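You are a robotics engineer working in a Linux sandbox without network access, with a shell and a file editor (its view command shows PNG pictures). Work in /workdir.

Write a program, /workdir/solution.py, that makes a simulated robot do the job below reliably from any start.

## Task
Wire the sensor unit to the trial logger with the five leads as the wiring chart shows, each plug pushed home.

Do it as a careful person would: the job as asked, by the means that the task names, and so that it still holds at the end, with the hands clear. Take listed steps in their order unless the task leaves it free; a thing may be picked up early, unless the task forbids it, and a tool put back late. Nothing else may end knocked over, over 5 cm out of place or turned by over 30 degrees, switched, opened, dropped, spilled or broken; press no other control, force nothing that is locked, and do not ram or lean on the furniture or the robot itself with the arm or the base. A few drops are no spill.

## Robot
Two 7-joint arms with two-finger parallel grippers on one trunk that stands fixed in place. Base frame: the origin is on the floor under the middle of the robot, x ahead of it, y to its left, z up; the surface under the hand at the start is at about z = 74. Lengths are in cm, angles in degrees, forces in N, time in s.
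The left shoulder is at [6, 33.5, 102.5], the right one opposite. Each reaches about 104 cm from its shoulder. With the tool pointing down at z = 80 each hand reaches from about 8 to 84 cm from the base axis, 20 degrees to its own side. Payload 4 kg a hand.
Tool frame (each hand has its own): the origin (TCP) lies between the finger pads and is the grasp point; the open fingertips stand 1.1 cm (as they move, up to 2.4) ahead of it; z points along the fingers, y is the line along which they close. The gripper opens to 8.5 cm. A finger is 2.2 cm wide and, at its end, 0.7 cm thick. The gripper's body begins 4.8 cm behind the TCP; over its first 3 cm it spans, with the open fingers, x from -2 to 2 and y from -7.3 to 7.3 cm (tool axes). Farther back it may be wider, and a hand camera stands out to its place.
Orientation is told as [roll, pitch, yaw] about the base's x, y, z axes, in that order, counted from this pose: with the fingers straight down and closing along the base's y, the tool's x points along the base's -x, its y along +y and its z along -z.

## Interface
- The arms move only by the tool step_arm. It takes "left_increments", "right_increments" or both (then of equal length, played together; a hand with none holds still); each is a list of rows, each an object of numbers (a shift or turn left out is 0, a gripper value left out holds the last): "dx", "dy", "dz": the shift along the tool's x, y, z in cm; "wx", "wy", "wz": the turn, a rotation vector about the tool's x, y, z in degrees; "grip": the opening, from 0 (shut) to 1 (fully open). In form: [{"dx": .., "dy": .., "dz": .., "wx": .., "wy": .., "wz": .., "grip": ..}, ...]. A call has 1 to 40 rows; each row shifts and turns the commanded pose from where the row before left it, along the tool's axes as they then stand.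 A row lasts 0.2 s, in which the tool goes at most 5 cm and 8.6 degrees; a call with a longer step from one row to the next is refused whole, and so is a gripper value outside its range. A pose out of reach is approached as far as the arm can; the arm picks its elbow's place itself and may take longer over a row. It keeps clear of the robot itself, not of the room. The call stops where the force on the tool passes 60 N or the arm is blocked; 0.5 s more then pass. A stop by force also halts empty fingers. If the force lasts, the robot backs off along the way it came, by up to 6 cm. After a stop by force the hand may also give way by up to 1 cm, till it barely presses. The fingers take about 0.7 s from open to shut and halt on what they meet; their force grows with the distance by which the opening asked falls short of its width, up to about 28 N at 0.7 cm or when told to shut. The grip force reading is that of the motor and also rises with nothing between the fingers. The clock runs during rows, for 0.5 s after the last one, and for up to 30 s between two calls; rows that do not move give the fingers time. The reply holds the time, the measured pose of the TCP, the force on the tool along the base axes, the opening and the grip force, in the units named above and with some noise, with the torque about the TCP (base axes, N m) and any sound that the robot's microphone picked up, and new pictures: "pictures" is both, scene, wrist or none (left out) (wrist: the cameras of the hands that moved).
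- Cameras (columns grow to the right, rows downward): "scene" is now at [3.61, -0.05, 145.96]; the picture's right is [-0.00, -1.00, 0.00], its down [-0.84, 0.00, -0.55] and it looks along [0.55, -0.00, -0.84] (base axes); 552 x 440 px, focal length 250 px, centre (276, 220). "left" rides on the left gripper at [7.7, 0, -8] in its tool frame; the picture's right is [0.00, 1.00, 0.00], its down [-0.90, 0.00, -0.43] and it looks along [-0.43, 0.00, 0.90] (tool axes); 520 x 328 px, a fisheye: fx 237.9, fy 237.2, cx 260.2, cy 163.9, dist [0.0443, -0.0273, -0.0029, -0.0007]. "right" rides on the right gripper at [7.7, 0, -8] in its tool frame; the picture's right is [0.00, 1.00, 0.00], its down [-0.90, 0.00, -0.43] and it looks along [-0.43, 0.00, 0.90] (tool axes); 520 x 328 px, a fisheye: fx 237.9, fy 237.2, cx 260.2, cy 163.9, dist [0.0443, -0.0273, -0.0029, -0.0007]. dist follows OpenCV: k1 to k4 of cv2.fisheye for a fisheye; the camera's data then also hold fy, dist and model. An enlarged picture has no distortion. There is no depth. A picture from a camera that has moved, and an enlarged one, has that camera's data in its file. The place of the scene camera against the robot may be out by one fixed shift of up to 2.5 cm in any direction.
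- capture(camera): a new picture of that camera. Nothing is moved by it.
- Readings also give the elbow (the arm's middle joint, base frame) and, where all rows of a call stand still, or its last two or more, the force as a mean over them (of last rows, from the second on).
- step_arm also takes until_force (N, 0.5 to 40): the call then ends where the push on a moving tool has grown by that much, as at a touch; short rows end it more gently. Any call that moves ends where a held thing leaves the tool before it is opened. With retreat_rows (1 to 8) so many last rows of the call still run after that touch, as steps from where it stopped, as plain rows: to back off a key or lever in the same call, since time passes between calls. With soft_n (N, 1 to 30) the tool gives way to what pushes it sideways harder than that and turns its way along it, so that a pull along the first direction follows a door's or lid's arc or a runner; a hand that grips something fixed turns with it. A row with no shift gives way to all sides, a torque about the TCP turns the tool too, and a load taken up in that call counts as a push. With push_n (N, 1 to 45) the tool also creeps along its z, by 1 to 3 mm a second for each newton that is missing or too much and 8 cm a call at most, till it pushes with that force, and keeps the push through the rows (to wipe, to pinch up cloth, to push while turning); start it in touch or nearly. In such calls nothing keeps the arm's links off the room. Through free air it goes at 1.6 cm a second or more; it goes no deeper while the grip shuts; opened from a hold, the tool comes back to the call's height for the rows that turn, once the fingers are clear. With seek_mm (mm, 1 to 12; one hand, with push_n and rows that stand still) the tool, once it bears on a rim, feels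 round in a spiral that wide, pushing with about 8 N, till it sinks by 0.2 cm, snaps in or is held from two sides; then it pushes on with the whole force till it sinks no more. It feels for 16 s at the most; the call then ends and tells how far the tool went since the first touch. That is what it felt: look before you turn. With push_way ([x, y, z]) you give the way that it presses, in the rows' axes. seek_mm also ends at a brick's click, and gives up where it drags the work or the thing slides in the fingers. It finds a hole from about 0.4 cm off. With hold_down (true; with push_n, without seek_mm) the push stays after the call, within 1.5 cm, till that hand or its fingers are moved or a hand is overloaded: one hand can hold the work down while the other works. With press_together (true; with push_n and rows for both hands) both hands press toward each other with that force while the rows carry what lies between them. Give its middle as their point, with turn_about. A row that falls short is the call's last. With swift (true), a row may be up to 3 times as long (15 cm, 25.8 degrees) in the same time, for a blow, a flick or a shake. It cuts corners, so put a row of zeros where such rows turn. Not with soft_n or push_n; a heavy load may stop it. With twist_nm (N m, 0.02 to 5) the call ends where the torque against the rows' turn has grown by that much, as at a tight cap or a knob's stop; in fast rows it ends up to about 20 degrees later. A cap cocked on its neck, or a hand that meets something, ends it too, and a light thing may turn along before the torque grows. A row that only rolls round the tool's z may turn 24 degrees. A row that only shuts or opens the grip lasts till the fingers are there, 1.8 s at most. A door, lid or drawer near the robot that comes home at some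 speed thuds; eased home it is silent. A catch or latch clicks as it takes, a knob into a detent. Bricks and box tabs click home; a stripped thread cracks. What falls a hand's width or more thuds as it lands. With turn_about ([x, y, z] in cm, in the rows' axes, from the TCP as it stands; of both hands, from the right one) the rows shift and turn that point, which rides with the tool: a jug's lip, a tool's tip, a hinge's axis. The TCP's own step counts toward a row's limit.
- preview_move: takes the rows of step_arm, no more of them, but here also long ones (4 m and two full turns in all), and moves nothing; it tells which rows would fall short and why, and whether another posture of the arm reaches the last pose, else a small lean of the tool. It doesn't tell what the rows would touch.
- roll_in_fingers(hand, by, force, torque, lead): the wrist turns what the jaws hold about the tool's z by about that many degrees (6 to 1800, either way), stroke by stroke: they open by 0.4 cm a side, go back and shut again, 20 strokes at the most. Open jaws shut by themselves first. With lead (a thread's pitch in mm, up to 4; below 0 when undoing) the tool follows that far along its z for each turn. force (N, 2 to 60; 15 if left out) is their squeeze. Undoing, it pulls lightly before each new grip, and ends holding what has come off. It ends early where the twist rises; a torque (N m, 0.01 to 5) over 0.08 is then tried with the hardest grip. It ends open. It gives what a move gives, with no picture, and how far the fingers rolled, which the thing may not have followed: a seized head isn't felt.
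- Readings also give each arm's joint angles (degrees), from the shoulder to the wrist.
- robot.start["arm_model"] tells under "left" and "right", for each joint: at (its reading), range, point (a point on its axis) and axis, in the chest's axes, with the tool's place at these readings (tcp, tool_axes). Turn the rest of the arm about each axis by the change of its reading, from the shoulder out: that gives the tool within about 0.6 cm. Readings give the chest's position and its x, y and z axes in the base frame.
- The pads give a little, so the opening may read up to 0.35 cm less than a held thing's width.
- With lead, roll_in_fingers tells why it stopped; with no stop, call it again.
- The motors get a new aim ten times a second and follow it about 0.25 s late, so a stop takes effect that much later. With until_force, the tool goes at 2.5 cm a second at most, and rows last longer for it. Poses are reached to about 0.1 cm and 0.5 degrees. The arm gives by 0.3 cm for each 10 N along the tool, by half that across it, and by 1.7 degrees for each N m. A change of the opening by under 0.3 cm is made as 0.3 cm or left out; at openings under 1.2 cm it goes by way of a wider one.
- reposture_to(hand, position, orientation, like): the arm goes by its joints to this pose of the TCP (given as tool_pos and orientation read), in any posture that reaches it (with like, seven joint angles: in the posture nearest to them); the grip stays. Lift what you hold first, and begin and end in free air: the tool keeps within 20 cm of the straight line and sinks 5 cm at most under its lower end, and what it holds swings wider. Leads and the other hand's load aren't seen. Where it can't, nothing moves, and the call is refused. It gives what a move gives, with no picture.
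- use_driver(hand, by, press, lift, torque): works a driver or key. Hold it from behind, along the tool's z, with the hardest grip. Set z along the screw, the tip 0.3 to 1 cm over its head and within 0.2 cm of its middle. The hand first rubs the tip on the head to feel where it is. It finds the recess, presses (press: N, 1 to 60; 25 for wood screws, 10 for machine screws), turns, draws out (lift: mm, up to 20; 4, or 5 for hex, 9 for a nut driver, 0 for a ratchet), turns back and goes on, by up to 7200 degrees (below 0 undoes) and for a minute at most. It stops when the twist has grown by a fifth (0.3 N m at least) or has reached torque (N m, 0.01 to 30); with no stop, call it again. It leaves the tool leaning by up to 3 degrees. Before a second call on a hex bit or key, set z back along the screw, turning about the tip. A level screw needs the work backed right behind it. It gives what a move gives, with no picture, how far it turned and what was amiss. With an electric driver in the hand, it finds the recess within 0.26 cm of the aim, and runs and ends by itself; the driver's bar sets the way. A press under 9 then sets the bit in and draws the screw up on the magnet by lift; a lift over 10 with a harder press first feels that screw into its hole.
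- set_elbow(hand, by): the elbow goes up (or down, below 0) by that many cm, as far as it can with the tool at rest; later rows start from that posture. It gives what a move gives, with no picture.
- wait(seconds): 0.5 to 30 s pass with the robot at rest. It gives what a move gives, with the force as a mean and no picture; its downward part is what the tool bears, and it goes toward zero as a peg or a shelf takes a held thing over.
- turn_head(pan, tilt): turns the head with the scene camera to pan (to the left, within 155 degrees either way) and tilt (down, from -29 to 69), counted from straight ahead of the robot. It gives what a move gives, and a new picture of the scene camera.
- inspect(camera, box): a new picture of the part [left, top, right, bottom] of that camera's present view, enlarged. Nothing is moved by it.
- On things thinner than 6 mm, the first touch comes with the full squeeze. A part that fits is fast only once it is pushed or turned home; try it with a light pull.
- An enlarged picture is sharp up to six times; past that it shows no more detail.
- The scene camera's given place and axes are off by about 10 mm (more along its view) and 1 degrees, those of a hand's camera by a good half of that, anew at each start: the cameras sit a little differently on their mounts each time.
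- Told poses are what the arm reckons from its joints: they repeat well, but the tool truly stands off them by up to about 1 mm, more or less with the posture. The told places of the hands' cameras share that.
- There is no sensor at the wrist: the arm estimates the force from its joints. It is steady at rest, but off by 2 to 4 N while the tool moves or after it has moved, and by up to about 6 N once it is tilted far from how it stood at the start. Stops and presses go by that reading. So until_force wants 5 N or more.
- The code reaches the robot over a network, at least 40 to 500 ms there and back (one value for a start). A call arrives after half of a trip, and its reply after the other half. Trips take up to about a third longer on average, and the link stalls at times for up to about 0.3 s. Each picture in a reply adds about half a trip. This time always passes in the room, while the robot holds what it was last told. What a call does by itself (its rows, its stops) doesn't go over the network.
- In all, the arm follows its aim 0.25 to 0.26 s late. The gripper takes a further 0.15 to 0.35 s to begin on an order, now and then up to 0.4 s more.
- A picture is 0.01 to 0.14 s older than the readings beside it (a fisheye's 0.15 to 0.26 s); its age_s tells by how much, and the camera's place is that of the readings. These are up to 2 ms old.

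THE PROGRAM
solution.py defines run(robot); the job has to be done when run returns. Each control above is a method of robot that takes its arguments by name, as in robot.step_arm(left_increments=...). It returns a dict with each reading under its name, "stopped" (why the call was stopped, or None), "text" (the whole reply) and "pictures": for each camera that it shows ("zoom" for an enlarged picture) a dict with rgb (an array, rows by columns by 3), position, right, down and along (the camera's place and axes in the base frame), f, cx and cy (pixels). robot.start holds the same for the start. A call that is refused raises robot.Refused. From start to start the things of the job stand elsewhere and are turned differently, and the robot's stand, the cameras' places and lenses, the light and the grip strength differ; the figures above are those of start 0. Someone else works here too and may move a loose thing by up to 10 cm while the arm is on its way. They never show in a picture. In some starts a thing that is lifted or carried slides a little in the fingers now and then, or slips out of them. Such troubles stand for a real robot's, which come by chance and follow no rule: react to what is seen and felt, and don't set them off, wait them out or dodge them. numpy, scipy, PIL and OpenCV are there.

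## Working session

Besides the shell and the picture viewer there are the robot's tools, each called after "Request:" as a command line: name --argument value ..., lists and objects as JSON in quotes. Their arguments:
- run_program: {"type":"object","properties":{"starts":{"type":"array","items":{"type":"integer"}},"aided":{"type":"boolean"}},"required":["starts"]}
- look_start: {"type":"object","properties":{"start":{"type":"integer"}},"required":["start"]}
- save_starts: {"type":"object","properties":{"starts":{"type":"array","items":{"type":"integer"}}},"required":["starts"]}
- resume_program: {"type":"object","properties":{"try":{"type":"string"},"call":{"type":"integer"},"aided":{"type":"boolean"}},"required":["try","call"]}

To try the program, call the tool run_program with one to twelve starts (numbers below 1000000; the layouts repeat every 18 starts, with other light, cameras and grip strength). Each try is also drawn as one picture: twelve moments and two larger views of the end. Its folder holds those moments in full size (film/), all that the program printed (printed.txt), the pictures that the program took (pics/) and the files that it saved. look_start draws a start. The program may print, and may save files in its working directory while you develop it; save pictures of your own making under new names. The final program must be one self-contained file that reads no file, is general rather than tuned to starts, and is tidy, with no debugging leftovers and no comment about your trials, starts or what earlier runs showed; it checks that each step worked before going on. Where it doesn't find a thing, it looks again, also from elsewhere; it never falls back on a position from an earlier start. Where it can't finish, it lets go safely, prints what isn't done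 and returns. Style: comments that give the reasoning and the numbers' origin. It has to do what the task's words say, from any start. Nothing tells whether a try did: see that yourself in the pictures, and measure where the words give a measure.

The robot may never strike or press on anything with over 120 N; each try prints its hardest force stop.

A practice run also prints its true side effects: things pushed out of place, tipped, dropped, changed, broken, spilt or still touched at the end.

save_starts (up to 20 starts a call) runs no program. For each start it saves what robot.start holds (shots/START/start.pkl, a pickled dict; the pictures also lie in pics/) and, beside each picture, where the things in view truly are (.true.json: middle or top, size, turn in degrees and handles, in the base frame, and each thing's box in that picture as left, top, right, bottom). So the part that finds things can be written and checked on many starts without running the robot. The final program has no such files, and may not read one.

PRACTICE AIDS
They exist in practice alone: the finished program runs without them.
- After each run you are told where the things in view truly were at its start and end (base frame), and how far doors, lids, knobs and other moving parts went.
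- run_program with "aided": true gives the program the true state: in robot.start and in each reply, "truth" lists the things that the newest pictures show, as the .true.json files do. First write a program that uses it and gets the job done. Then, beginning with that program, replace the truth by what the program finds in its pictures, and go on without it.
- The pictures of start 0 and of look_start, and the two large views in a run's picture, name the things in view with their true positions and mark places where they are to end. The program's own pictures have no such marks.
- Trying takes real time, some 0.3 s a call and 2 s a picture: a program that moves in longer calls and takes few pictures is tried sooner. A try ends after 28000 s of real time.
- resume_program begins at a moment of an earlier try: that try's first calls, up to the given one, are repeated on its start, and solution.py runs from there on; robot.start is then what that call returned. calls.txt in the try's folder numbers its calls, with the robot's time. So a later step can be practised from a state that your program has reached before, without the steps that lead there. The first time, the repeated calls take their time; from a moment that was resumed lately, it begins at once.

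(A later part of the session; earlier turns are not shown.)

View /workdir/v/a.png

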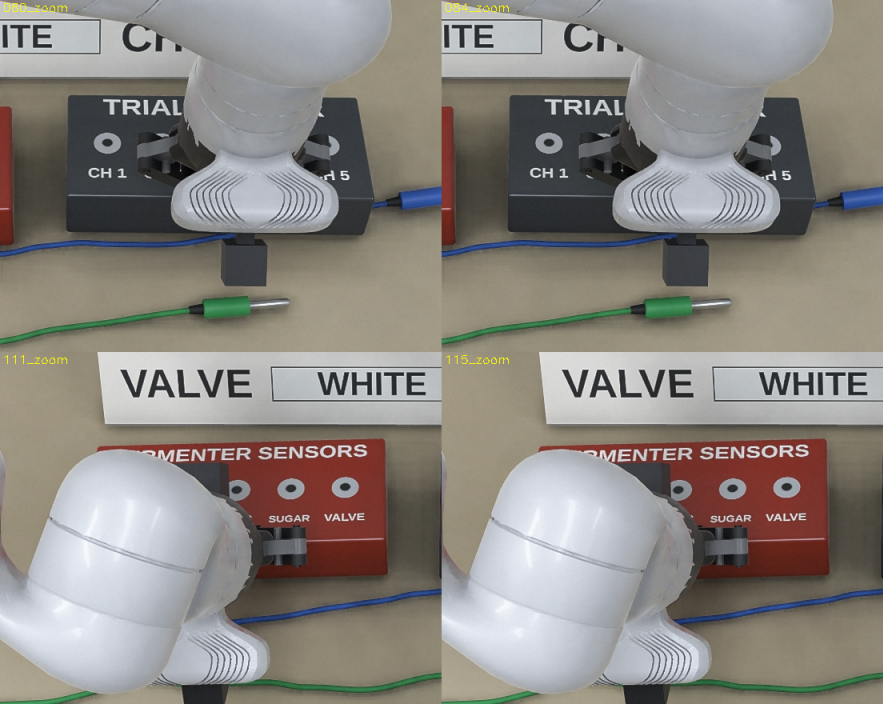

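```bash
cd /workdir && wc -l src/*.py hooks.py && cat build.sh && cat src/p1_base.py src/p2_box.py
```

```text
  222 src/p1_base.py
  129 src/p2_box.py
  126 src/p3_plug.py
   84 src/p4_chart.py
  247 src/p5_arm.py
  107 src/p6_bench.py
  594 src/p7_job.py
   91 hooks.py
 1600 total
#!/bin/bash
cd /workdir
cat src/p*.py > solution.py
[ "$1" = final ] || cat hooks.py "$@" >> solution.py
python3 -c "import ast;ast.parse(open('/workdir/solution.py').read())" && wc -l solution.py
import copy
import itertools
from collections import Counter, namedtuple
from contextlib import suppress

import cv2
import numpy as np
from scipy.optimize import least_squares, linear_sum_assignment
from scipy.sparse import csr_matrix
from scipy.sparse.csgraph import dijkstra
from scipy.spatial.transform import Rotation

# ---------------------------------------------------------------------------
# The parts' sizes in cm, measured in enlarged hand-camera pictures.
# ---------------------------------------------------------------------------
TABLE_GUESS = 74.0                       # from the robot's data sheet; refined from the sockets
BOX_HALF_LENGTH, BOX_HALF_WIDTH, BOX_HEIGHT = 11.0, 5.0, 4.8
PITCH, RING_RADIUS, HOLE_RADIUS = 4.0, 1.02, 0.4
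BARREL_RADIUS, BARREL_LENGTH = 0.7, 3.2
PIN_RADIUS, PIN_LENGTH, TIP_RADIUS = 0.3, 3.0, 0.15
SLEEVE_RADIUS, SLEEVE_LENGTH = 0.4, 1.0   # the black cone between barrel and cord
CORD_RADIUS, CORD_LENGTH = 0.18, 43.0
COLOURS = ("red", "blue", "yellow", "green", "white")

UP = np.array([0.0, 0.0, 1.0])
SIDE = {"left": 1, "right": -1}


class Trouble(Exception):
    """A step did not work; the caller looks again and tries anew."""


# ---------------------------------------------------------------------------
# Geometry
# ---------------------------------------------------------------------------
def unit(v):
    v = np.asarray(v, float)
    return v / np.maximum(np.linalg.norm(v, axis=-1, keepdims=True), 1e-9)


def wrap(degrees):
    return (degrees + 180.0) % 360.0 - 180.0


def heading(azimuth, elevation=0.0):
    """Unit vector(s) at that angle from the base's x axis and above the horizontal."""
    a, e = np.broadcast_arrays(np.radians(azimuth), np.radians(elevation))
    return np.stack([np.cos(a) * np.cos(e), np.sin(a) * np.cos(e), np.sin(e)], -1)


def azimuth_of(v):
    return float(np.degrees(np.arctan2(v[1], v[0])))


def elevation_of(v):
    return float(np.degrees(np.arctan2(v[2], np.hypot(v[0], v[1]))))


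def distance_to_segment(points, a, b):
    t = np.clip((points - a) @ (b - a) / max((b - a) @ (b - a), 1e-9), 0, 1)
    return np.linalg.norm(points - a - t[..., None] * (b - a), axis=-1)


# ---------------------------------------------------------------------------
# Pictures
# ---------------------------------------------------------------------------
class Picture:
    """A picture with its camera model. `mount` (3 shifts in cm, 3 turns in degrees, in the
    camera's own axes) corrects the told place of the camera."""

    def __init__(self, data, mount):
        self.rgb = np.asarray(data["rgb"], np.float32)
        self.focal = np.array([data["f"], data.get("fy", data["f"])])
        self.centre = np.array([data["cx"], data["cy"]]) - 0.5   # told from the pixels' corner
        self.fisheye = data.get("dist")
        self.told = np.asarray(data["position"], float), unit([data["right"], data["down"], data["along"]])
        self.position, self.axes = self.corrected(mount)

    def corrected(self, mount):
        position, axes = self.told
        return position + mount[:3] @ axes, Rotation.from_rotvec(mount[3:], degrees=True).as_matrix() @ axes

    def remounted(self, mount):
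        other = copy.copy(self)
        other.position, other.axes = self.corrected(mount)
        return other

    def project(self, points):
        c = (np.asarray(points) - self.position) @ self.axes.T
        if self.fisheye is None:
            return self.centre + self.focal * c[..., :2] / np.maximum(c[..., 2:], 1e-3)
        r = np.maximum(np.linalg.norm(c[..., :2], axis=-1, keepdims=True), 1e-9)
        t = np.minimum(np.arctan2(r, c[..., 2:]), 1.4)
        bent = t * (1 + sum(k * t ** (2 * i + 2) for i, k in enumerate(self.fisheye)))
        return self.centre + self.focal * c[..., :2] * bent / r

    def rays(self, pixels):
        """Directions through the pixels of an enlarged picture."""
        return unit((pixels - self.centre) / self.focal @ self.axes[:2] + self.axes[2])

    def inside(self, pixels, margin=1.0):
        size = np.array(self.rgb.shape[1::-1])
        return np.all((pixels >= margin) & (pixels <= size - 1 - margin), -1)

    def sample(self, pixels, image=None):
        """Colours at an array of pixels of shape (rows, columns, 2)."""
        return cv2.remap(self.rgb if image is None else image, pixels.astype(np.float32), None,
                         cv2.INTER_LINEAR, borderMode=cv2.BORDER_REPLICATE)


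class Plan:
    """A level grid at some height, on which pictures are redrawn true to scale. Its columns
    run along `yaw` and its rows a quarter turn to the right of that, as seen from above."""

    def __init__(self, middle, yaw, half_size, step):
        self.step, self.yaw = step, yaw
        self.directions = np.array([heading(yaw), heading(yaw - 90)])
        self.half = np.round(np.array(half_size) / step).astype(int)
        self.middle = np.array(middle, float)
        columns, rows = (np.arange(-n, n + 1) for n in self.half)
        self.points = self.place(np.stack(np.meshgrid(columns, rows), -1) + self.half)

    def place(self, cells):
        return self.middle + (np.asarray(cells) - self.half) * self.step @ self.directions

    def cell(self, points):
        return (np.asarray(points) - self.middle) @ self.directions.T / self.step + self.half

    def draw(self, pictures):
        """The colours on the grid, and where any of the pictures shows it."""
        rgb = np.zeros(self.points.shape, np.float32)
        seen = np.zeros(self.points.shape[:2], bool)
        for picture in pictures:
            pixels = picture.project(self.points)
            new = picture.inside(pixels) & ~seen
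            rgb[new] = picture.sample(pixels)[new]
            seen |= new
        return rgb, seen


def blur(image, sigma):
    return cv2.GaussianBlur(image, (0, 0), sigma)


def peak_offset(before, at, after):
    """Where the top of a parabola through three samples lies, from the middle one."""
    return np.clip(0.5 * (before - after) / np.minimum(before - 2 * at + after, -1e-9), -0.5, 0.5)


def evolve(merit, spread, members=240, generations=45):
    """The best parameters within about `spread` of zero, by differential evolution."""
    random = np.random.default_rng(0)
    flock = random.normal(size=(members, len(spread))) * spread * np.linspace(0, 1.3, members)[:, None] ** 0.5
    scores = merit(flock)
    for _ in range(generations):
        a, b, c = flock[random.integers(members, size=(3, members))]
        leaders = flock[np.argsort(-scores)[random.integers(members // 4, size=members)]]
        trials = np.where(random.random(flock.shape) < 0.6, (a + leaders) / 2 + 0.6 * (b - c), flock)
        new = merit(trials)
        flock[new > scores] = trials[new > scores]
        scores = np.maximum(scores, new)
    return flock[scores.argmax()]


def edge_strength(picture, pixels, normals, reach, paler):
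    """How sharply the colour changes along each normal, up to `reach` pixels either way."""
    line = pixels[:, None] + np.arange(-reach - 1, reach + 2)[:, None] * normals[:, None]
    beside = (normals[:, ::-1] * [1, -1])[:, None]
    profile = sum(picture.sample(line + k * beside) for k in (-1.5, -0.5, 0.5, 1.5)) / 4   # quiets the grain
    change = (profile[:, :-2] - profile[:, 2:]) / np.sqrt(profile[:, 1:-1].mean(2, keepdims=True) + 20)
    strength = np.maximum(change[..., 1:].mean(2) * 1.7, 0) if paler else np.linalg.norm(change, axis=2)
    return cv2.GaussianBlur(strength.astype(np.float32), (5, 1), 0.9) * picture.inside(line[:, 1:-1])


def fit_outline(pictures, outline, spread, paler=False):
    """Fits a model's outline to the edges in the pictures.

    outline(parameters, eye) gives points on the outline and its direction at each; `paler`
    says that its left side is the paler one. The parameters lie within about `spread` of zero.
    Returns them and, for each picture, which of the outline's points lie on an edge.
    """
    spread = np.asarray(spread, float)
    x = np.zeros(len(spread))                      # in units of the spread
    for width in (1.0, 0.4, 0.12):
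        views, slopes = [], []
        for picture in pictures:
            points, directions = outline(x * spread, picture.position)
            pixels = picture.project(points)
            normals = unit(picture.project(points + 0.01 * directions) - pixels)[:, ::-1] * [-1, 1]
            views.append((picture, pixels, normals))
            # How far each point moves across its edge as each parameter changes.
            moved = [picture.project(outline((x + d) * spread, picture.position)[0]) for d in 1e-3 * np.eye(len(x))]
            slopes.append(np.stack([((m - pixels) * normals).sum(1) / 1e-3 for m in moved], 1))
        slope = np.vstack(slopes)
        reach = int(np.clip(2.5 * width * np.linalg.norm(slope, axis=1).max(), 6, 90))
        strength = np.vstack([edge_strength(*view, reach, paler) for view in views])
        rows = np.arange(len(strength))
        # Strong edges count little more than weak ones, or print behind would outweigh the outline.
        edges = np.zeros_like(strength)
        inner = strength[:, 1:-1]
        edges[:, 1:-1] = np.tanh(inner / 2) * ((inner >= strength[:, :-2]) & (inner > strength[:, 2:]) & (inner > 0.4))
        tolerance = max(1.2, reach / 22)
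        offsets = np.arange(2 * reach + 1)
        nearness = np.exp(-0.5 * ((offsets[:, None] - offsets) / tolerance) ** 2)
        merit = (edges[:, :, None] * nearness).max(1)

        def score(steps):
            at = np.clip(np.round(steps @ slope.T).astype(int) + reach, 0, 2 * reach)
            return merit[rows, at].sum(1) - 0.5 * ((x + steps) ** 2).sum(1)

        step = evolve(score, np.full(len(x), width))
        # Polish: least squares on the nearest edges, with those that do not fit weighted down.
        for tolerance in (2.5, 2.0, 1.5, 1.5):
            expected = slope @ step + reach
            nearest = (np.exp(-0.5 * ((offsets - expected[:, None]) / tolerance) ** 2) * edges).argmax(1)
            nearest = np.clip(nearest, 1, 2 * reach - 1)
            error = nearest + peak_offset(*(strength[rows, nearest + k] for k in (-1, 0, 1))) - expected
            weight = edges[rows, nearest] * np.maximum(0, 1 - (error / (2 * tolerance)) ** 2) ** 2
            normal = slope.T @ (slope * weight[:, None]) + np.eye(len(x))
            step = step + np.linalg.solve(normal, slope.T @ (weight * error) - x - step)
        x = x + step
    return x * spread, (weight > 0.1).reshape(len(pictures), -1)


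# ---------------------------------------------------------------------------
# The two boxes
# ---------------------------------------------------------------------------
PRINT_STEP = 0.15        # cm a cell; the lettering's strokes are about this wide


class Box:
    """`middle` is the middle socket's mouth; `yaw` points along the row of sockets, to the
    right as one reads the labels. The labels are on the side that faces the robot."""

    def __init__(self, middle, yaw, print_=None):
        self.middle, self.yaw, self.print = np.array(middle, float), float(yaw), print_

    def moved(self, middle, yaw):
        return Box(middle, yaw, self.print)

    def learn_print(self, pictures):
        self.print = print_of(*self.top_plan(PRINT_STEP, -0.4).draw(pictures), PRINT_STEP)

    def point(self, right, back=0.0, up=0.0):
        right, back, up = (np.asarray(v, float)[..., None] for v in (right, back, up))
        return self.middle + right * heading(self.yaw) + back * heading(self.yaw + 90) + up * UP

    def local(self, points):
        return (points - self.middle) @ np.array([heading(self.yaw), heading(self.yaw + 90), UP]).T

    def socket(self, index):
        return self.point((np.asarray(index) - 2) * PITCH)

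    def corners(self, margin=0.0):
        signs = np.array(list(itertools.product((-1, 1), (-1, 1), (0, -1))))
        return self.point(*(signs * [BOX_HALF_LENGTH + margin, BOX_HALF_WIDTH + margin, BOX_HEIGHT]).T)

    def distance(self, points):
        """From the box's surface; below zero inside it."""
        d = (np.abs(self.local(points) + [0, 0, BOX_HEIGHT / 2])
             - [BOX_HALF_LENGTH, BOX_HALF_WIDTH, BOX_HEIGHT / 2])
        return np.linalg.norm(np.maximum(d, 0), axis=-1) + np.minimum(d.max(-1), 0)

    def top_plan(self, step, margin=0.0):
        return Plan(self.middle, self.yaw, (BOX_HALF_LENGTH + margin, BOX_HALF_WIDTH + margin), step)


def paleness(rgb):
    """High on the white rings and print, low on both the red and the dark top."""
    return rgb[..., 1:].min(-1)


def ring_response(rgb, step):
    """How much each cell of a plan looks like a socket: a pale ring, dark inside and all round."""
    pale = np.log(paleness(rgb) + 15)
    n = int(1.6 / step)
    x, y = np.meshgrid(*[np.arange(-n, n + 1) * step] * 2)
    r, quarter = np.hypot(x, y), (np.arctan2(y, x) + np.pi / 4) // (np.pi / 2) % 4

    def mean(mask):
        return cv2.filter2D(pale, -1, (mask / mask.sum()).astype(np.float32))

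    ring = (r > HOLE_RADIUS + 0.1) & (r < RING_RADIUS - 0.1)
    around = (r > RING_RADIUS + 0.15) & (r < 1.6)
    rims = np.min([mean(ring & (quarter == k)) - mean(around & (quarter == k)) for k in range(4)], 0)
    return np.maximum(np.minimum(rims, 2 * (mean(ring) - mean(r < HOLE_RADIUS - 0.1))), 0)


def find_rows(picture, plan):
    """The two best rows of five free sockets on a plan, as (score, box, whether it is red)."""
    rgb, seen = plan.draw([picture])
    response = cv2.dilate(ring_response(rgb, plan.step) * seen, np.ones((3, 3), np.uint8))
    best, best_yaw = np.zeros_like(response), np.zeros_like(response)
    for yaw in np.arange(-150.0, -29.0, 1.5):       # the labels face the robot, within 60 degrees
        stride = plan.directions @ heading(yaw) * PITCH / plan.step
        five = [cv2.warpAffine(response, np.c_[np.eye(2), k * stride], response.shape[::-1]) for k in range(-2, 3)]
        total = 0.5 * (np.mean(five, 0) + np.min(five, 0))
        best_yaw[total > best] = yaw
        best = np.maximum(best, total)
    best, rows = blur(best, 1.0), []
    for _ in range(2):
        row, column = np.unravel_index(best.argmax(), best.shape)
        box = Box(plan.place((column, row)), float(best_yaw[row, column]))
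        top = box.distance(plan.points) < 0.1
        red, green, _ = np.median(rgb[top], 0)
        rows.append((float(best[row, column]), box, bool(red > 1.6 * green)))
        best[box.distance(plan.points) < 4] = 0
    return rows


def sight_rings(picture, box):
    """The pixel of each free socket's middle, for a box that is known to about 0.2 cm in
    this picture. Gives (socket index, pixel) pairs."""
    sightings = []
    for index in range(5):
        near = box.socket(index)
        if not picture.inside(picture.project(near + RING_RADIUS * heading([0, 90, 180, 270])), 4).all():
            continue

        def ring(x, _):
            angles = np.arange(0, 360, 12)
            return near + [x[0], x[1], 0] + (RING_RADIUS + x[2]) * heading(angles), heading(angles + 90)

        x, found = fit_outline([picture], ring, [0.25, 0.25, 0.06], paler=True)
        if found.mean() > 0.75:
            sightings.append((index, picture.project(near + [x[0], x[1], 0])))
    return sightings


def print_of(rgb, seen, step):
    """The rings and lettering on a plan, without the shading."""
    pale = np.log(paleness(rgb) + 15)
    return (blur(pale, 0.15 / step) - blur(pale, 0.9 / step)) * cv2.erode(seen.astype(np.float32), np.ones((7, 7)))


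def track_box(pictures, box, shift, turn):
    """Where the box's top matches its remembered print best, within `shift` cm and `turn` degrees
    of where it was. The print still shows when plugs fill the sockets. Gives (box, match)."""
    step = PRINT_STEP
    plan = box.top_plan(step, shift + BOX_HALF_LENGTH * np.sin(np.radians(turn)) + 0.5)
    image = print_of(*plan.draw(pictures), step)
    angles = np.arange(-turn, turn + 0.1, 1.5)
    turns = [cv2.getRotationMatrix2D(tuple(map(float, plan.half)), -angle, 1) for angle in angles]
    match = np.array([cv2.matchTemplate(cv2.warpAffine(image, m, image.shape[::-1]), box.print, cv2.TM_CCOEFF_NORMED)
                      for m in turns])
    inner = match[1:-1, 1:-1, 1:-1]
    best = np.array(np.unravel_index(inner.argmax(), inner.shape)) + 1
    offset = [peak_offset(*(match[tuple(best + k * d)] for k in (-1, 0, 1))) for d in np.eye(3, dtype=int)]
    cell = (best + offset)[:0:-1] + np.array(box.print.shape[::-1]) // 2
    middle = plan.place(cv2.invertAffineTransform(turns[best[0]]) @ [*cell, 1])
    return box.moved(middle, box.yaw + angles[best[0]] + 1.5 * offset[0]), float(inner.max())
```

```bash
cd /workdir && cat src/p3_plug.py src/p5_arm.py
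```

```text
# ---------------------------------------------------------------------------
# Plugs and cords
# ---------------------------------------------------------------------------
TIP = BARREL_LENGTH / 2 + PIN_LENGTH      # from the barrel's middle


class Plug:
    """`middle` is the middle of the barrel and `axis` points from there to the pin's tip."""

    def __init__(self, colour, middle, axis):
        self.colour, self.middle, self.axis = colour, np.array(middle, float), unit(axis)

    def at(self, along):
        return self.middle + np.asarray(along, float)[..., None] * self.axis

    def outline(self, eye, with_pin):
        """The edges of barrel, sleeve and pin as seen from `eye`, for fit_outline."""
        to_eye = eye - self.middle
        near = to_eye - (to_eye @ self.axis) * self.axis
        gap, near = np.linalg.norm(near), unit(near)
        across = np.cross(self.axis, near)
        half, points, directions = BARREL_LENGTH / 2, [], []
        tail = -half - SLEEVE_LENGTH
        for ends, radii, count in (((-half + 0.15, half - 0.15), (BARREL_RADIUS,) * 2, 14),
                                   ((-half - 0.2, tail + 0.2), (0.38, 0.30), 3),
                                   ((half + 0.5, TIP - 0.4), (PIN_RADIUS,) * 2, 9))[:2 + with_pin]:
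            radius = np.linspace(*radii, count)[:, None]
            for side in (-1, 1):
                points.append(self.at(np.linspace(*ends, count)) + radius * (side * across + radius / gap * near))
                directions.append(np.tile(self.axis, (count, 1)))
        # An end that faces the eye shows the far half of its rim, and the foot of what stands on
        # it; an end that faces away shows the near half of its rim.
        for along, radius, foot, outer, inner in ((half, BARREL_RADIUS, PIN_RADIUS, (35, 45, 55), (5, 15)),
                                                  (-half, BARREL_RADIUS, SLEEVE_RADIUS, (45, 52, 59), (6, 18)),
                                                  (tail, 0.27, CORD_RADIUS, (), (6, 18, 30)),
                                                  (TIP, TIP_RADIUS, None, (6, 18, 30, 42), ()))[:3 + with_pin]:
            facing = (to_eye @ self.axis - along) * along > 0
            for angles, rim, size in ((outer, -near if facing else near, radius),
                                      (inner, near, foot if facing else radius)):
                if angles:
                    cos, sin, _ = heading(np.outer([-1, 1], angles).ravel()).T[..., None]
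                    points.append(self.at(along) + size * (cos * rim + sin * across))
                    directions.append(cos * across - sin * rim)
        return np.vstack(points), np.vstack(directions)


def fit_plug(pictures, plug, shifts, turns, pivot=0.0, with_pin=True):
    """Refines a plug's pose. It may be off by the three `shifts` (vectors, cm) and the two `turns`
    (rotation vectors, degrees) about the point `pivot` cm along it. Also returns the share of
    its outline that was seen."""
    def posed(x):
        axis = Rotation.from_rotvec(x[3:] @ np.array(turns), degrees=True).apply(plug.axis)
        return Plug(plug.colour, plug.at(pivot) + x[:3] @ np.array(shifts) - pivot * axis, axis)

    x, found = fit_outline(pictures, lambda x, eye: posed(x).outline(eye, with_pin), np.ones(5))
    return posed(x), found.mean(1).min()


def measure_rise(picture, colour, socket):
    """How far the plug in a socket stands above home, or None if none is seen there."""
    home = socket + BARREL_LENGTH / 2 * UP
    toward = unit((picture.position - socket) * [1, 1, 0])
    across = np.cross(UP, toward)
    plug, seen = fit_plug([picture], Plug(colour, home + 0.5 * UP, -UP), [UP, 0.02 * toward, 0.12 * across],
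                          [2 * toward, across], pivot=BARREL_LENGTH / 2, with_pin=False)
    return plug.middle[2] - home[2] if seen > 0.6 else None


# Each lead's colour beside that of the table top, which cancels light and colour cast: with
# l = log(colour / table), the values are l(red) - l(green), l(blue) - l(green) and the largest l.
TINTS = {"red": (0.85, 0.08, 0.0), "blue": (-0.45, 0.72, 0.25), "yellow": (0.09, -0.94, 0.17),
         "green": (-0.73, -0.30, -0.1), "white": (-0.08, 0.16, 0.55)}


def colour_maps(rgb, table):
    """For each lead, how much of its colour each cell has (0 to 1); also how black it is."""
    level = np.log((rgb + 4) / (table + 4))
    hue = level[..., [0, 2]] - level[..., 1:2]
    light = level.max(-1)
    maps = {}
    for colour, tint in TINTS.items():
        tint = np.float32(tint[:2])
        if colour == "white":
            maps[colour] = (np.clip(level[..., 2] / 0.25 - 0.6, 0, 1)
                            * np.clip(3 - np.linalg.norm(hue - tint, axis=-1) / 0.12, 0, 1))
        else:
            share = hue @ tint / (tint @ tint)
            astray = np.linalg.norm(hue - share[..., None] * tint, axis=-1) / np.maximum(share, 0.1)
            maps[colour] = (np.clip(share / 0.35 - 0.7, 0, 1) * np.clip(3 - astray / 0.2, 0, 1)
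                            * np.clip(light / 0.3 + 4, 0, 1))
    maps["black"] = np.clip(-light / 0.6 - 0.5, 0, 1)
    return {name: values.astype(np.float32) for name, values in maps.items()}


def find_plugs(plan, maps, colour):
    """Plugs of that colour that lie on the plan, best first, as (score, plug). A plug is a
    barrel-sized patch with none of its colour beside it or ahead, and a black sleeve behind."""
    own = maps[colour]
    blobs = blur(own, 0.55 / plan.step) - blur(own, 1.6 / plan.step)
    size = 2 * int(1.2 / plan.step) + 1
    rows, columns = np.nonzero((blobs == cv2.dilate(blobs, np.ones((size, size), np.uint8))) & (blobs > 0.17))
    azimuths = np.arange(0, 360, 5.0)
    shifts = np.array([(x, y, 0) for x in np.arange(-0.6, 0.7, 0.2) for y in np.arange(-0.6, 0.7, 0.2)])
    found = []
    for k in np.argsort(-blobs[rows, columns])[:25]:
        middles = plan.place((columns[k], rows[k])) + shifts

        def mean(image, alongs, acrosses):
            along, across = (g.ravel()[:, None] for g in np.meshgrid(alongs, acrosses))
            offsets = along * heading(azimuths)[:, None] + across * heading(azimuths + 90)[:, None]
            cells = plan.cell(middles[:, None, None] + offsets).astype(np.float32)
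            return cv2.remap(image, cells.reshape(-1, len(along), 2), None, cv2.INTER_LINEAR).mean(1)

        body = np.linspace(-1.35, 1.35, 5)
        score = (mean(own, body, [-0.45, 0, 0.45]) - mean(own, body, [-1.15, 1.15]) - mean(own, [2.1, 2.6], [-0.5, 0.5])
                 - 0.5 * mean(own, [-2.1], [-0.4, 0, 0.4]) + 0.5 * mean(maps["black"], [-1.95, -2.3], [-0.1, 0.1])
                 + 0.2 * (mean(own, [-3.0, -3.5, -4.0], [0]) - mean(own, [3.0, 3.5, 4.0], [0]))) / 1.7
        shift, azimuth = divmod(int(score.argmax()), len(azimuths))
        found.append((float(score.max()), Plug(colour, middles[shift], heading(azimuths[azimuth]))))
    kept = []
    for score, plug in sorted(found, key=lambda item: -item[0]):
        if all(np.linalg.norm(plug.middle - other.middle) > 2 for _, other in kept):
            kept.append((score, plug))
    return kept


# ---------------------------------------------------------------------------
# The arms. A pose is [x, y, z, turn, lean]: `turn` is the azimuth of the camera's side of the
# hand, and `lean` tilts the fingers from straight down toward that side. They always close level.
# ---------------------------------------------------------------------------
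FULL_OPENING = 8.5
FINGER_END, FINGER_HALF_WIDTH = 2.35, 1.1          # tool z and x of the nearly shut fingers' corners
CAMERA, CAMERA_AXIS = np.array([7.7, 0.0, -8.0]), np.array([-0.43, 0.0, 0.90])
# Beside the table and out of the head's view. With the elbow outward and the wrist bent this way,
# the joints are mid-range at both the table and the sockets. The two arms' angles are the same.
REST_POSE, REST_JOINTS = np.array([42.0, 54.0, 102.0, 115.0, 28.0]), np.array([-46, 28, -50, 93, -135, -86, 48])


def tool_axes(turn, lean):
    x, z = heading(turn, lean), heading(turn, lean - 90)
    return np.stack([x, np.cross(z, x), z], 1)


def pose_with(tool_point, place, turn, lean):
    """The pose that brings a point of the tool frame to a place."""
    return np.r_[place - tool_axes(turn, lean) @ tool_point, turn, lean]


def shifted(pose, shift):
    return pose + np.r_[shift, 0, 0]


def viewing_pose(place, turn, lean, distance):
    return pose_with(CAMERA + distance * CAMERA_AXIS, place, turn, lean)


def hand_shape(opening, fine=True):
    """Points on the hand in the tool frame. Pads, linkage, body, wrist and camera are taken as
    tapering blocks: middle x, half x, z and half y at one end, z and half y at the other."""
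    w = opening / 2
    blocks = ((0, 1.1, FINGER_END, w + 0.7, 1.2, w + 0.7), (0, 1.1, 1.2, w + 1.8, -1.7, w + 3.0),
              (0, 1.3, -1.7, w + 3.0, -6.4, 6.4 + w / 4), (0, 2.0, -4.8, 4.0, -8.0, 6.0), (0, 4.0, -8.0, 4.0, -14.0, 4.0),
              (8.3, 1.4, -7.8, 1.4, -10.6, 1.4), (4.0, 3.5, -13.0, 4.5, -18.0, 4.5), (0, 5.5, -20.0, 5.5, -36.0, 5.5))
    grid = ((-1, 0, 1), np.linspace(-1, 1, 5), np.linspace(0, 1, 4)) if fine else ((-1, 1), (-1, 1), (0, 1))
    u, v, t = np.array(list(itertools.product(*grid))).T
    return np.vstack([np.c_[x + half_x * u, v * (y0 + t * (y1 - y0)), z0 + t * (z1 - z0)]
                      for x, half_x, z0, y0, z1, y1 in blocks])


def between(start, goal, stride, swing):
    """Poses from after `start` to `goal`, at most `stride` cm and `swing` degrees apart."""
    change = goal - start
    count = max(np.linalg.norm(change[:3]) / stride, np.linalg.norm(change[3:]) / swing, 1)
    return np.linspace(start, goal, int(np.ceil(count)) + 1)[1:]


class Linkage:
    """The arm's kinematics, for many postures (rows of seven joint angles) at once. The robot
    picks its own elbow along rows and can run into a joint's end on long ways, so postures are
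    chosen here, and long ways are gone by the joints."""

    def __init__(self, model, chest):
        self.zero, self.limits = np.array(model["at"]), np.array(model["range"])
        self.points, self.axes = np.array(model["point"]) + chest, unit(model["axis"])
        self.tcp, self.tool = np.array(model["tcp"]) + chest, np.array(model["tool_axes"]).T

    def forward(self, postures):
        """The tool's place and axes, and the joints' places and axes."""
        turn, shift = np.tile(np.eye(3), (len(postures), 1, 1)), np.zeros((len(postures), 3))
        points, axes = [], []
        for point, axis, angles in zip(self.points, self.axes, np.radians(postures - self.zero).T):
            points.append(turn @ point + shift)
            axes.append(turn @ axis)
            turn = turn @ Rotation.from_rotvec(angles[:, None] * axis).as_matrix()
            shift = points[-1] - turn @ point
        return turn @ self.tcp + shift, turn @ self.tool, np.stack(points, 1), np.stack(axes, 1)

    def solve(self, postures, pose, rounds):
        """The nearest postures with the tool at a pose, and which of them got there."""
        goal = tool_axes(*pose[3:])
        for _ in range(rounds):
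            tcp, tool, points, axes = self.forward(postures)
            # 30 cm, the hand's length, count as much as one radian.
            error = np.c_[(pose[:3] - tcp) / 30, Rotation.from_matrix(goal @ tool.transpose(0, 2, 1)).as_rotvec()]
            slopes = np.concatenate([np.cross(axes, tcp[:, None] - points) / 30, axes], 2)
            step = slopes @ np.linalg.solve(slopes.transpose(0, 2, 1) @ slopes + 1e-3 * np.eye(6), error[..., None])
            postures = postures + np.degrees(step[..., 0] / np.maximum(np.abs(step).max(1) / 0.6, 1))
        return postures, np.abs(error).max(1) < 0.01

    def strain(self, postures):
        """A cost for being near a joint's end, a stretched wrist or shoulder (where small moves
        of the tool swing the whole arm), the head, or the cords on the table."""
        room = np.minimum(postures - self.limits[:, 0], self.limits[:, 1] - postures)
        room[:, 3] = np.minimum(room[:, 3] - 8, 2.5 * (self.limits[3, 1] - postures[:, 3]))
        elbow = self.forward(postures)[2][:, 3]
        room = np.c_[room, 2 * (np.hypot(elbow[:, 0], elbow[:, 1]) - 25), elbow[:, 2] - 95].min(1)
        stretch = np.maximum(0, 25 - np.abs(postures[:, [1, 5]])).sum(1)
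        flipped = postures[:, 1] < 0
        return np.where(room < 4, np.inf, np.maximum(0, 30 - room) ** 2 / 10 + stretch + 30 * flipped)

    def postures(self, way):
        """Postures at the first pose from which rows can lead through the others, with their cost."""
        seeds = np.random.default_rng(0).uniform([-120, 5, -120, 30, -180, -110, -180],
                                                 [120, 100, 120, 140, 180, 110, 180], (160, 7))
        first, there = self.solve(seeds, way[0], 22)
        first = wrap(first[there])
        first = first[np.isfinite(self.strain(first))] if len(first) else first
        if len(first) == 0:
            return first, np.zeros(0)
        postures, cost = first, self.strain(first)
        for pose in np.vstack([between(a, b, 5, 8) for a, b in itertools.pairwise(way)]):
            postures, there = self.solve(postures, pose, 4)
            cost = np.where(there, np.maximum(cost, self.strain(postures)), np.inf)
        kept = []
        for k in np.argsort(cost)[:np.isfinite(cost).sum()]:
            if all(np.abs(first[k] - first[other]).max() > 15 for other in kept):
                kept.append(k)
        return first[kept], cost[kept]


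class Arm:
    def __init__(self, robot, hand):
        self.robot, self.hand, self.side = robot, hand, SIDE[hand]
        self.rest_pose = REST_POSE * [1, self.side, 1, self.side, 1]
        self.linkage = Linkage(robot.start["arm_model"][hand], robot.start["chest position"])
        self.mount = np.zeros(6)
        self.reply = robot.start

    def read(self, name):
        return np.array(self.reply[f"{self.hand}_{name}"])

    @property
    def posture(self):
        return self.read("joint angles")

    @property
    def axes(self):
        return Rotation.from_euler("xyz", self.read("orientation"), degrees=True).as_matrix() * [-1, 1, -1]

    @property
    def pose(self):
        axes = self.axes
        return np.r_[self.read("tool_pos"), azimuth_of(axes[:, 1]) + 90, np.degrees(np.arctan2(axes[2, 0], -axes[2, 2]))]

    def in_room(self, plug):
        """A plug that is given in the tool frame, in the base frame."""
        return Plug(plug.colour, self.read("tool_pos") + self.axes @ plug.middle, self.axes @ plug.axis)

    def in_tool(self, plug):
        return Plug(plug.colour, (plug.middle - self.read("tool_pos")) @ self.axes, plug.axis @ self.axes)

    def play(self, rows, **options):
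        self.reply = self.robot.step_arm(**{f"{self.hand}_increments": rows}, **options)

    def follow(self, frames, opening=None, **options):
        """Goes by rows through (place, axes) pairs; returns whether the arm was stopped on the way."""
        rows = []
        for (place, axes), (new_place, new_axes) in itertools.pairwise([(self.read("tool_pos"), self.axes), *frames]):
            step = np.r_[(new_place - place) @ axes, Rotation.from_matrix(axes.T @ new_axes).as_rotvec(degrees=True)]
            rows.append(dict(zip(("dx", "dy", "dz", "wx", "wy", "wz"), step.tolist())))
        if opening is not None:
            rows[0]["grip"] = opening / FULL_OPENING
        for first in range(0, len(rows), 40):
            self.play(rows[first:first + 40], **options)
            if self.reply["stopped"]:
                return True
        return False

    def move(self, *way, stride=4.0, **options):
        """Goes straight through the poses; returns whether the arm was stopped on the way."""
        poses = [self.pose]
        askew = Rotation.from_matrix(tool_axes(*poses[0][3:]).T @ self.axes).as_rotvec()
        for goal in way:
            poses += list(between(poses[-1], np.r_[goal[:3], poses[-1][3] + wrap(goal[3] - poses[-1][3]), goal[4]], stride, 6.0))
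        # A swing that was cut short leaves the fingers out of level; that is undone by 2 degrees a row.
        count = int(np.degrees(np.linalg.norm(askew)) / 2)
        level = [(poses[0][:3], tool_axes(*poses[0][3:]) @ Rotation.from_rotvec(askew * k / (count + 1)).as_matrix())
                 for k in range(count, 0, -1)]
        return self.follow(level + [(pose[:3], tool_axes(*pose[3:])) for pose in poses[1:]], **options)

    def is_at(self, pose):
        return np.linalg.norm(self.pose[:3] - pose[:3]) < 1.2 and np.abs(wrap(self.pose - pose)[3:]).max() < 4

    def go(self, *way, **options):
        """A move through free air, which has to arrive."""
        if self.move(*way, **options) or not self.is_at(way[-1]):
            raise Trouble(f"the {self.hand} arm did not get where it was sent")

    def reposture(self, place, axes, posture):
        """Returns whether the robot found a way."""
        angles = Rotation.from_matrix(axes * [-1, 1, -1]).as_euler("xyz", degrees=True)
        with suppress(self.robot.Refused):
            self.reply = self.robot.reposture_to(hand=self.hand, position=place.tolist(),
                                                 orientation=angles.tolist(), like=posture.tolist())
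            return True
        return False

    def swing(self, postures, pose):
        """A long move by the joints, through the postures to the pose. It goes in legs on which the
        tool keeps near a straight line, as the robot would otherwise make detours of its own. A
        leg that the robot refuses is halved, or else gone by rows."""
        for posture in postures:
            path = np.linspace(self.posture, posture, 13)
            places, axes, _, _ = self.linkage.forward(path)
            if posture is postures[-1]:
                places[-1], axes[-1] = pose[:3], tool_axes(*pose[3:])
            here = 0
            while here < 12:
                far = max(k for k in range(here + 1, 13)
                          if distance_to_segment(places[here:k + 1], places[here], places[k]).max() < 12
                          and places[here:k + 1, 2].min() > places[[here, k], 2].min() - 3)
                for goal in sorted({far, (here + far + 1) // 2}, reverse=True):
                    if self.reposture(places[goal], axes[goal], path[goal]):
                        break
                else:
                    count = int(np.abs(path[goal] - self.posture).sum() / 3) + 2
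                    self.follow(zip(*self.linkage.forward(np.linspace(self.posture, path[goal], count))[:2]))
                if self.reply["stopped"]:
                    raise Trouble(f"the {self.hand} arm was stopped on its way")
                here = goal
        if not self.is_at(pose):
            self.go(pose)

    def grip(self, opening):
        self.play([{"grip": opening / FULL_OPENING}])
        return float(self.read("width"))

    def picture(self, box=None):
        """A picture from the hand's camera, or an enlarged part. Its place is that of the latest
        readings while the picture is a quarter second older, so the arm first comes to rest."""
        self.play([{}])
        if box is None:
            return Picture(self.robot.capture(camera=self.hand)["pictures"][self.hand], self.mount)
        return Picture(self.robot.inspect(camera=self.hand, box=box)["pictures"]["zoom"], self.mount)


class Head:
    def __init__(self, robot):
        self.robot, self.mount = robot, np.zeros(6)
        # The picture spans 83 degrees: from the top of the chart to the table's near edge.
        self.whole = robot.turn_head(pan=0, tilt=52)["pictures"]["scene"]

    def enlarge(self, points):
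        """A new, enlarged picture that takes in all the points."""
        whole = Picture(self.whole, self.mount)
        pixels = whole.project(np.reshape(points, (-1, 3)))
        size = np.array(whole.rgb.shape[1::-1])
        half = size / 2 * np.clip((np.ptp(pixels, axis=0) / size).max(), 1 / 6, 1)
        middle = np.clip((pixels.min(0) + pixels.max(0)) / 2, half, size - half)
        box = [int(v) for v in np.r_[middle - half, middle + half]]
        return Picture(self.robot.inspect(camera="scene", box=box)["pictures"]["zoom"], self.mount)
```

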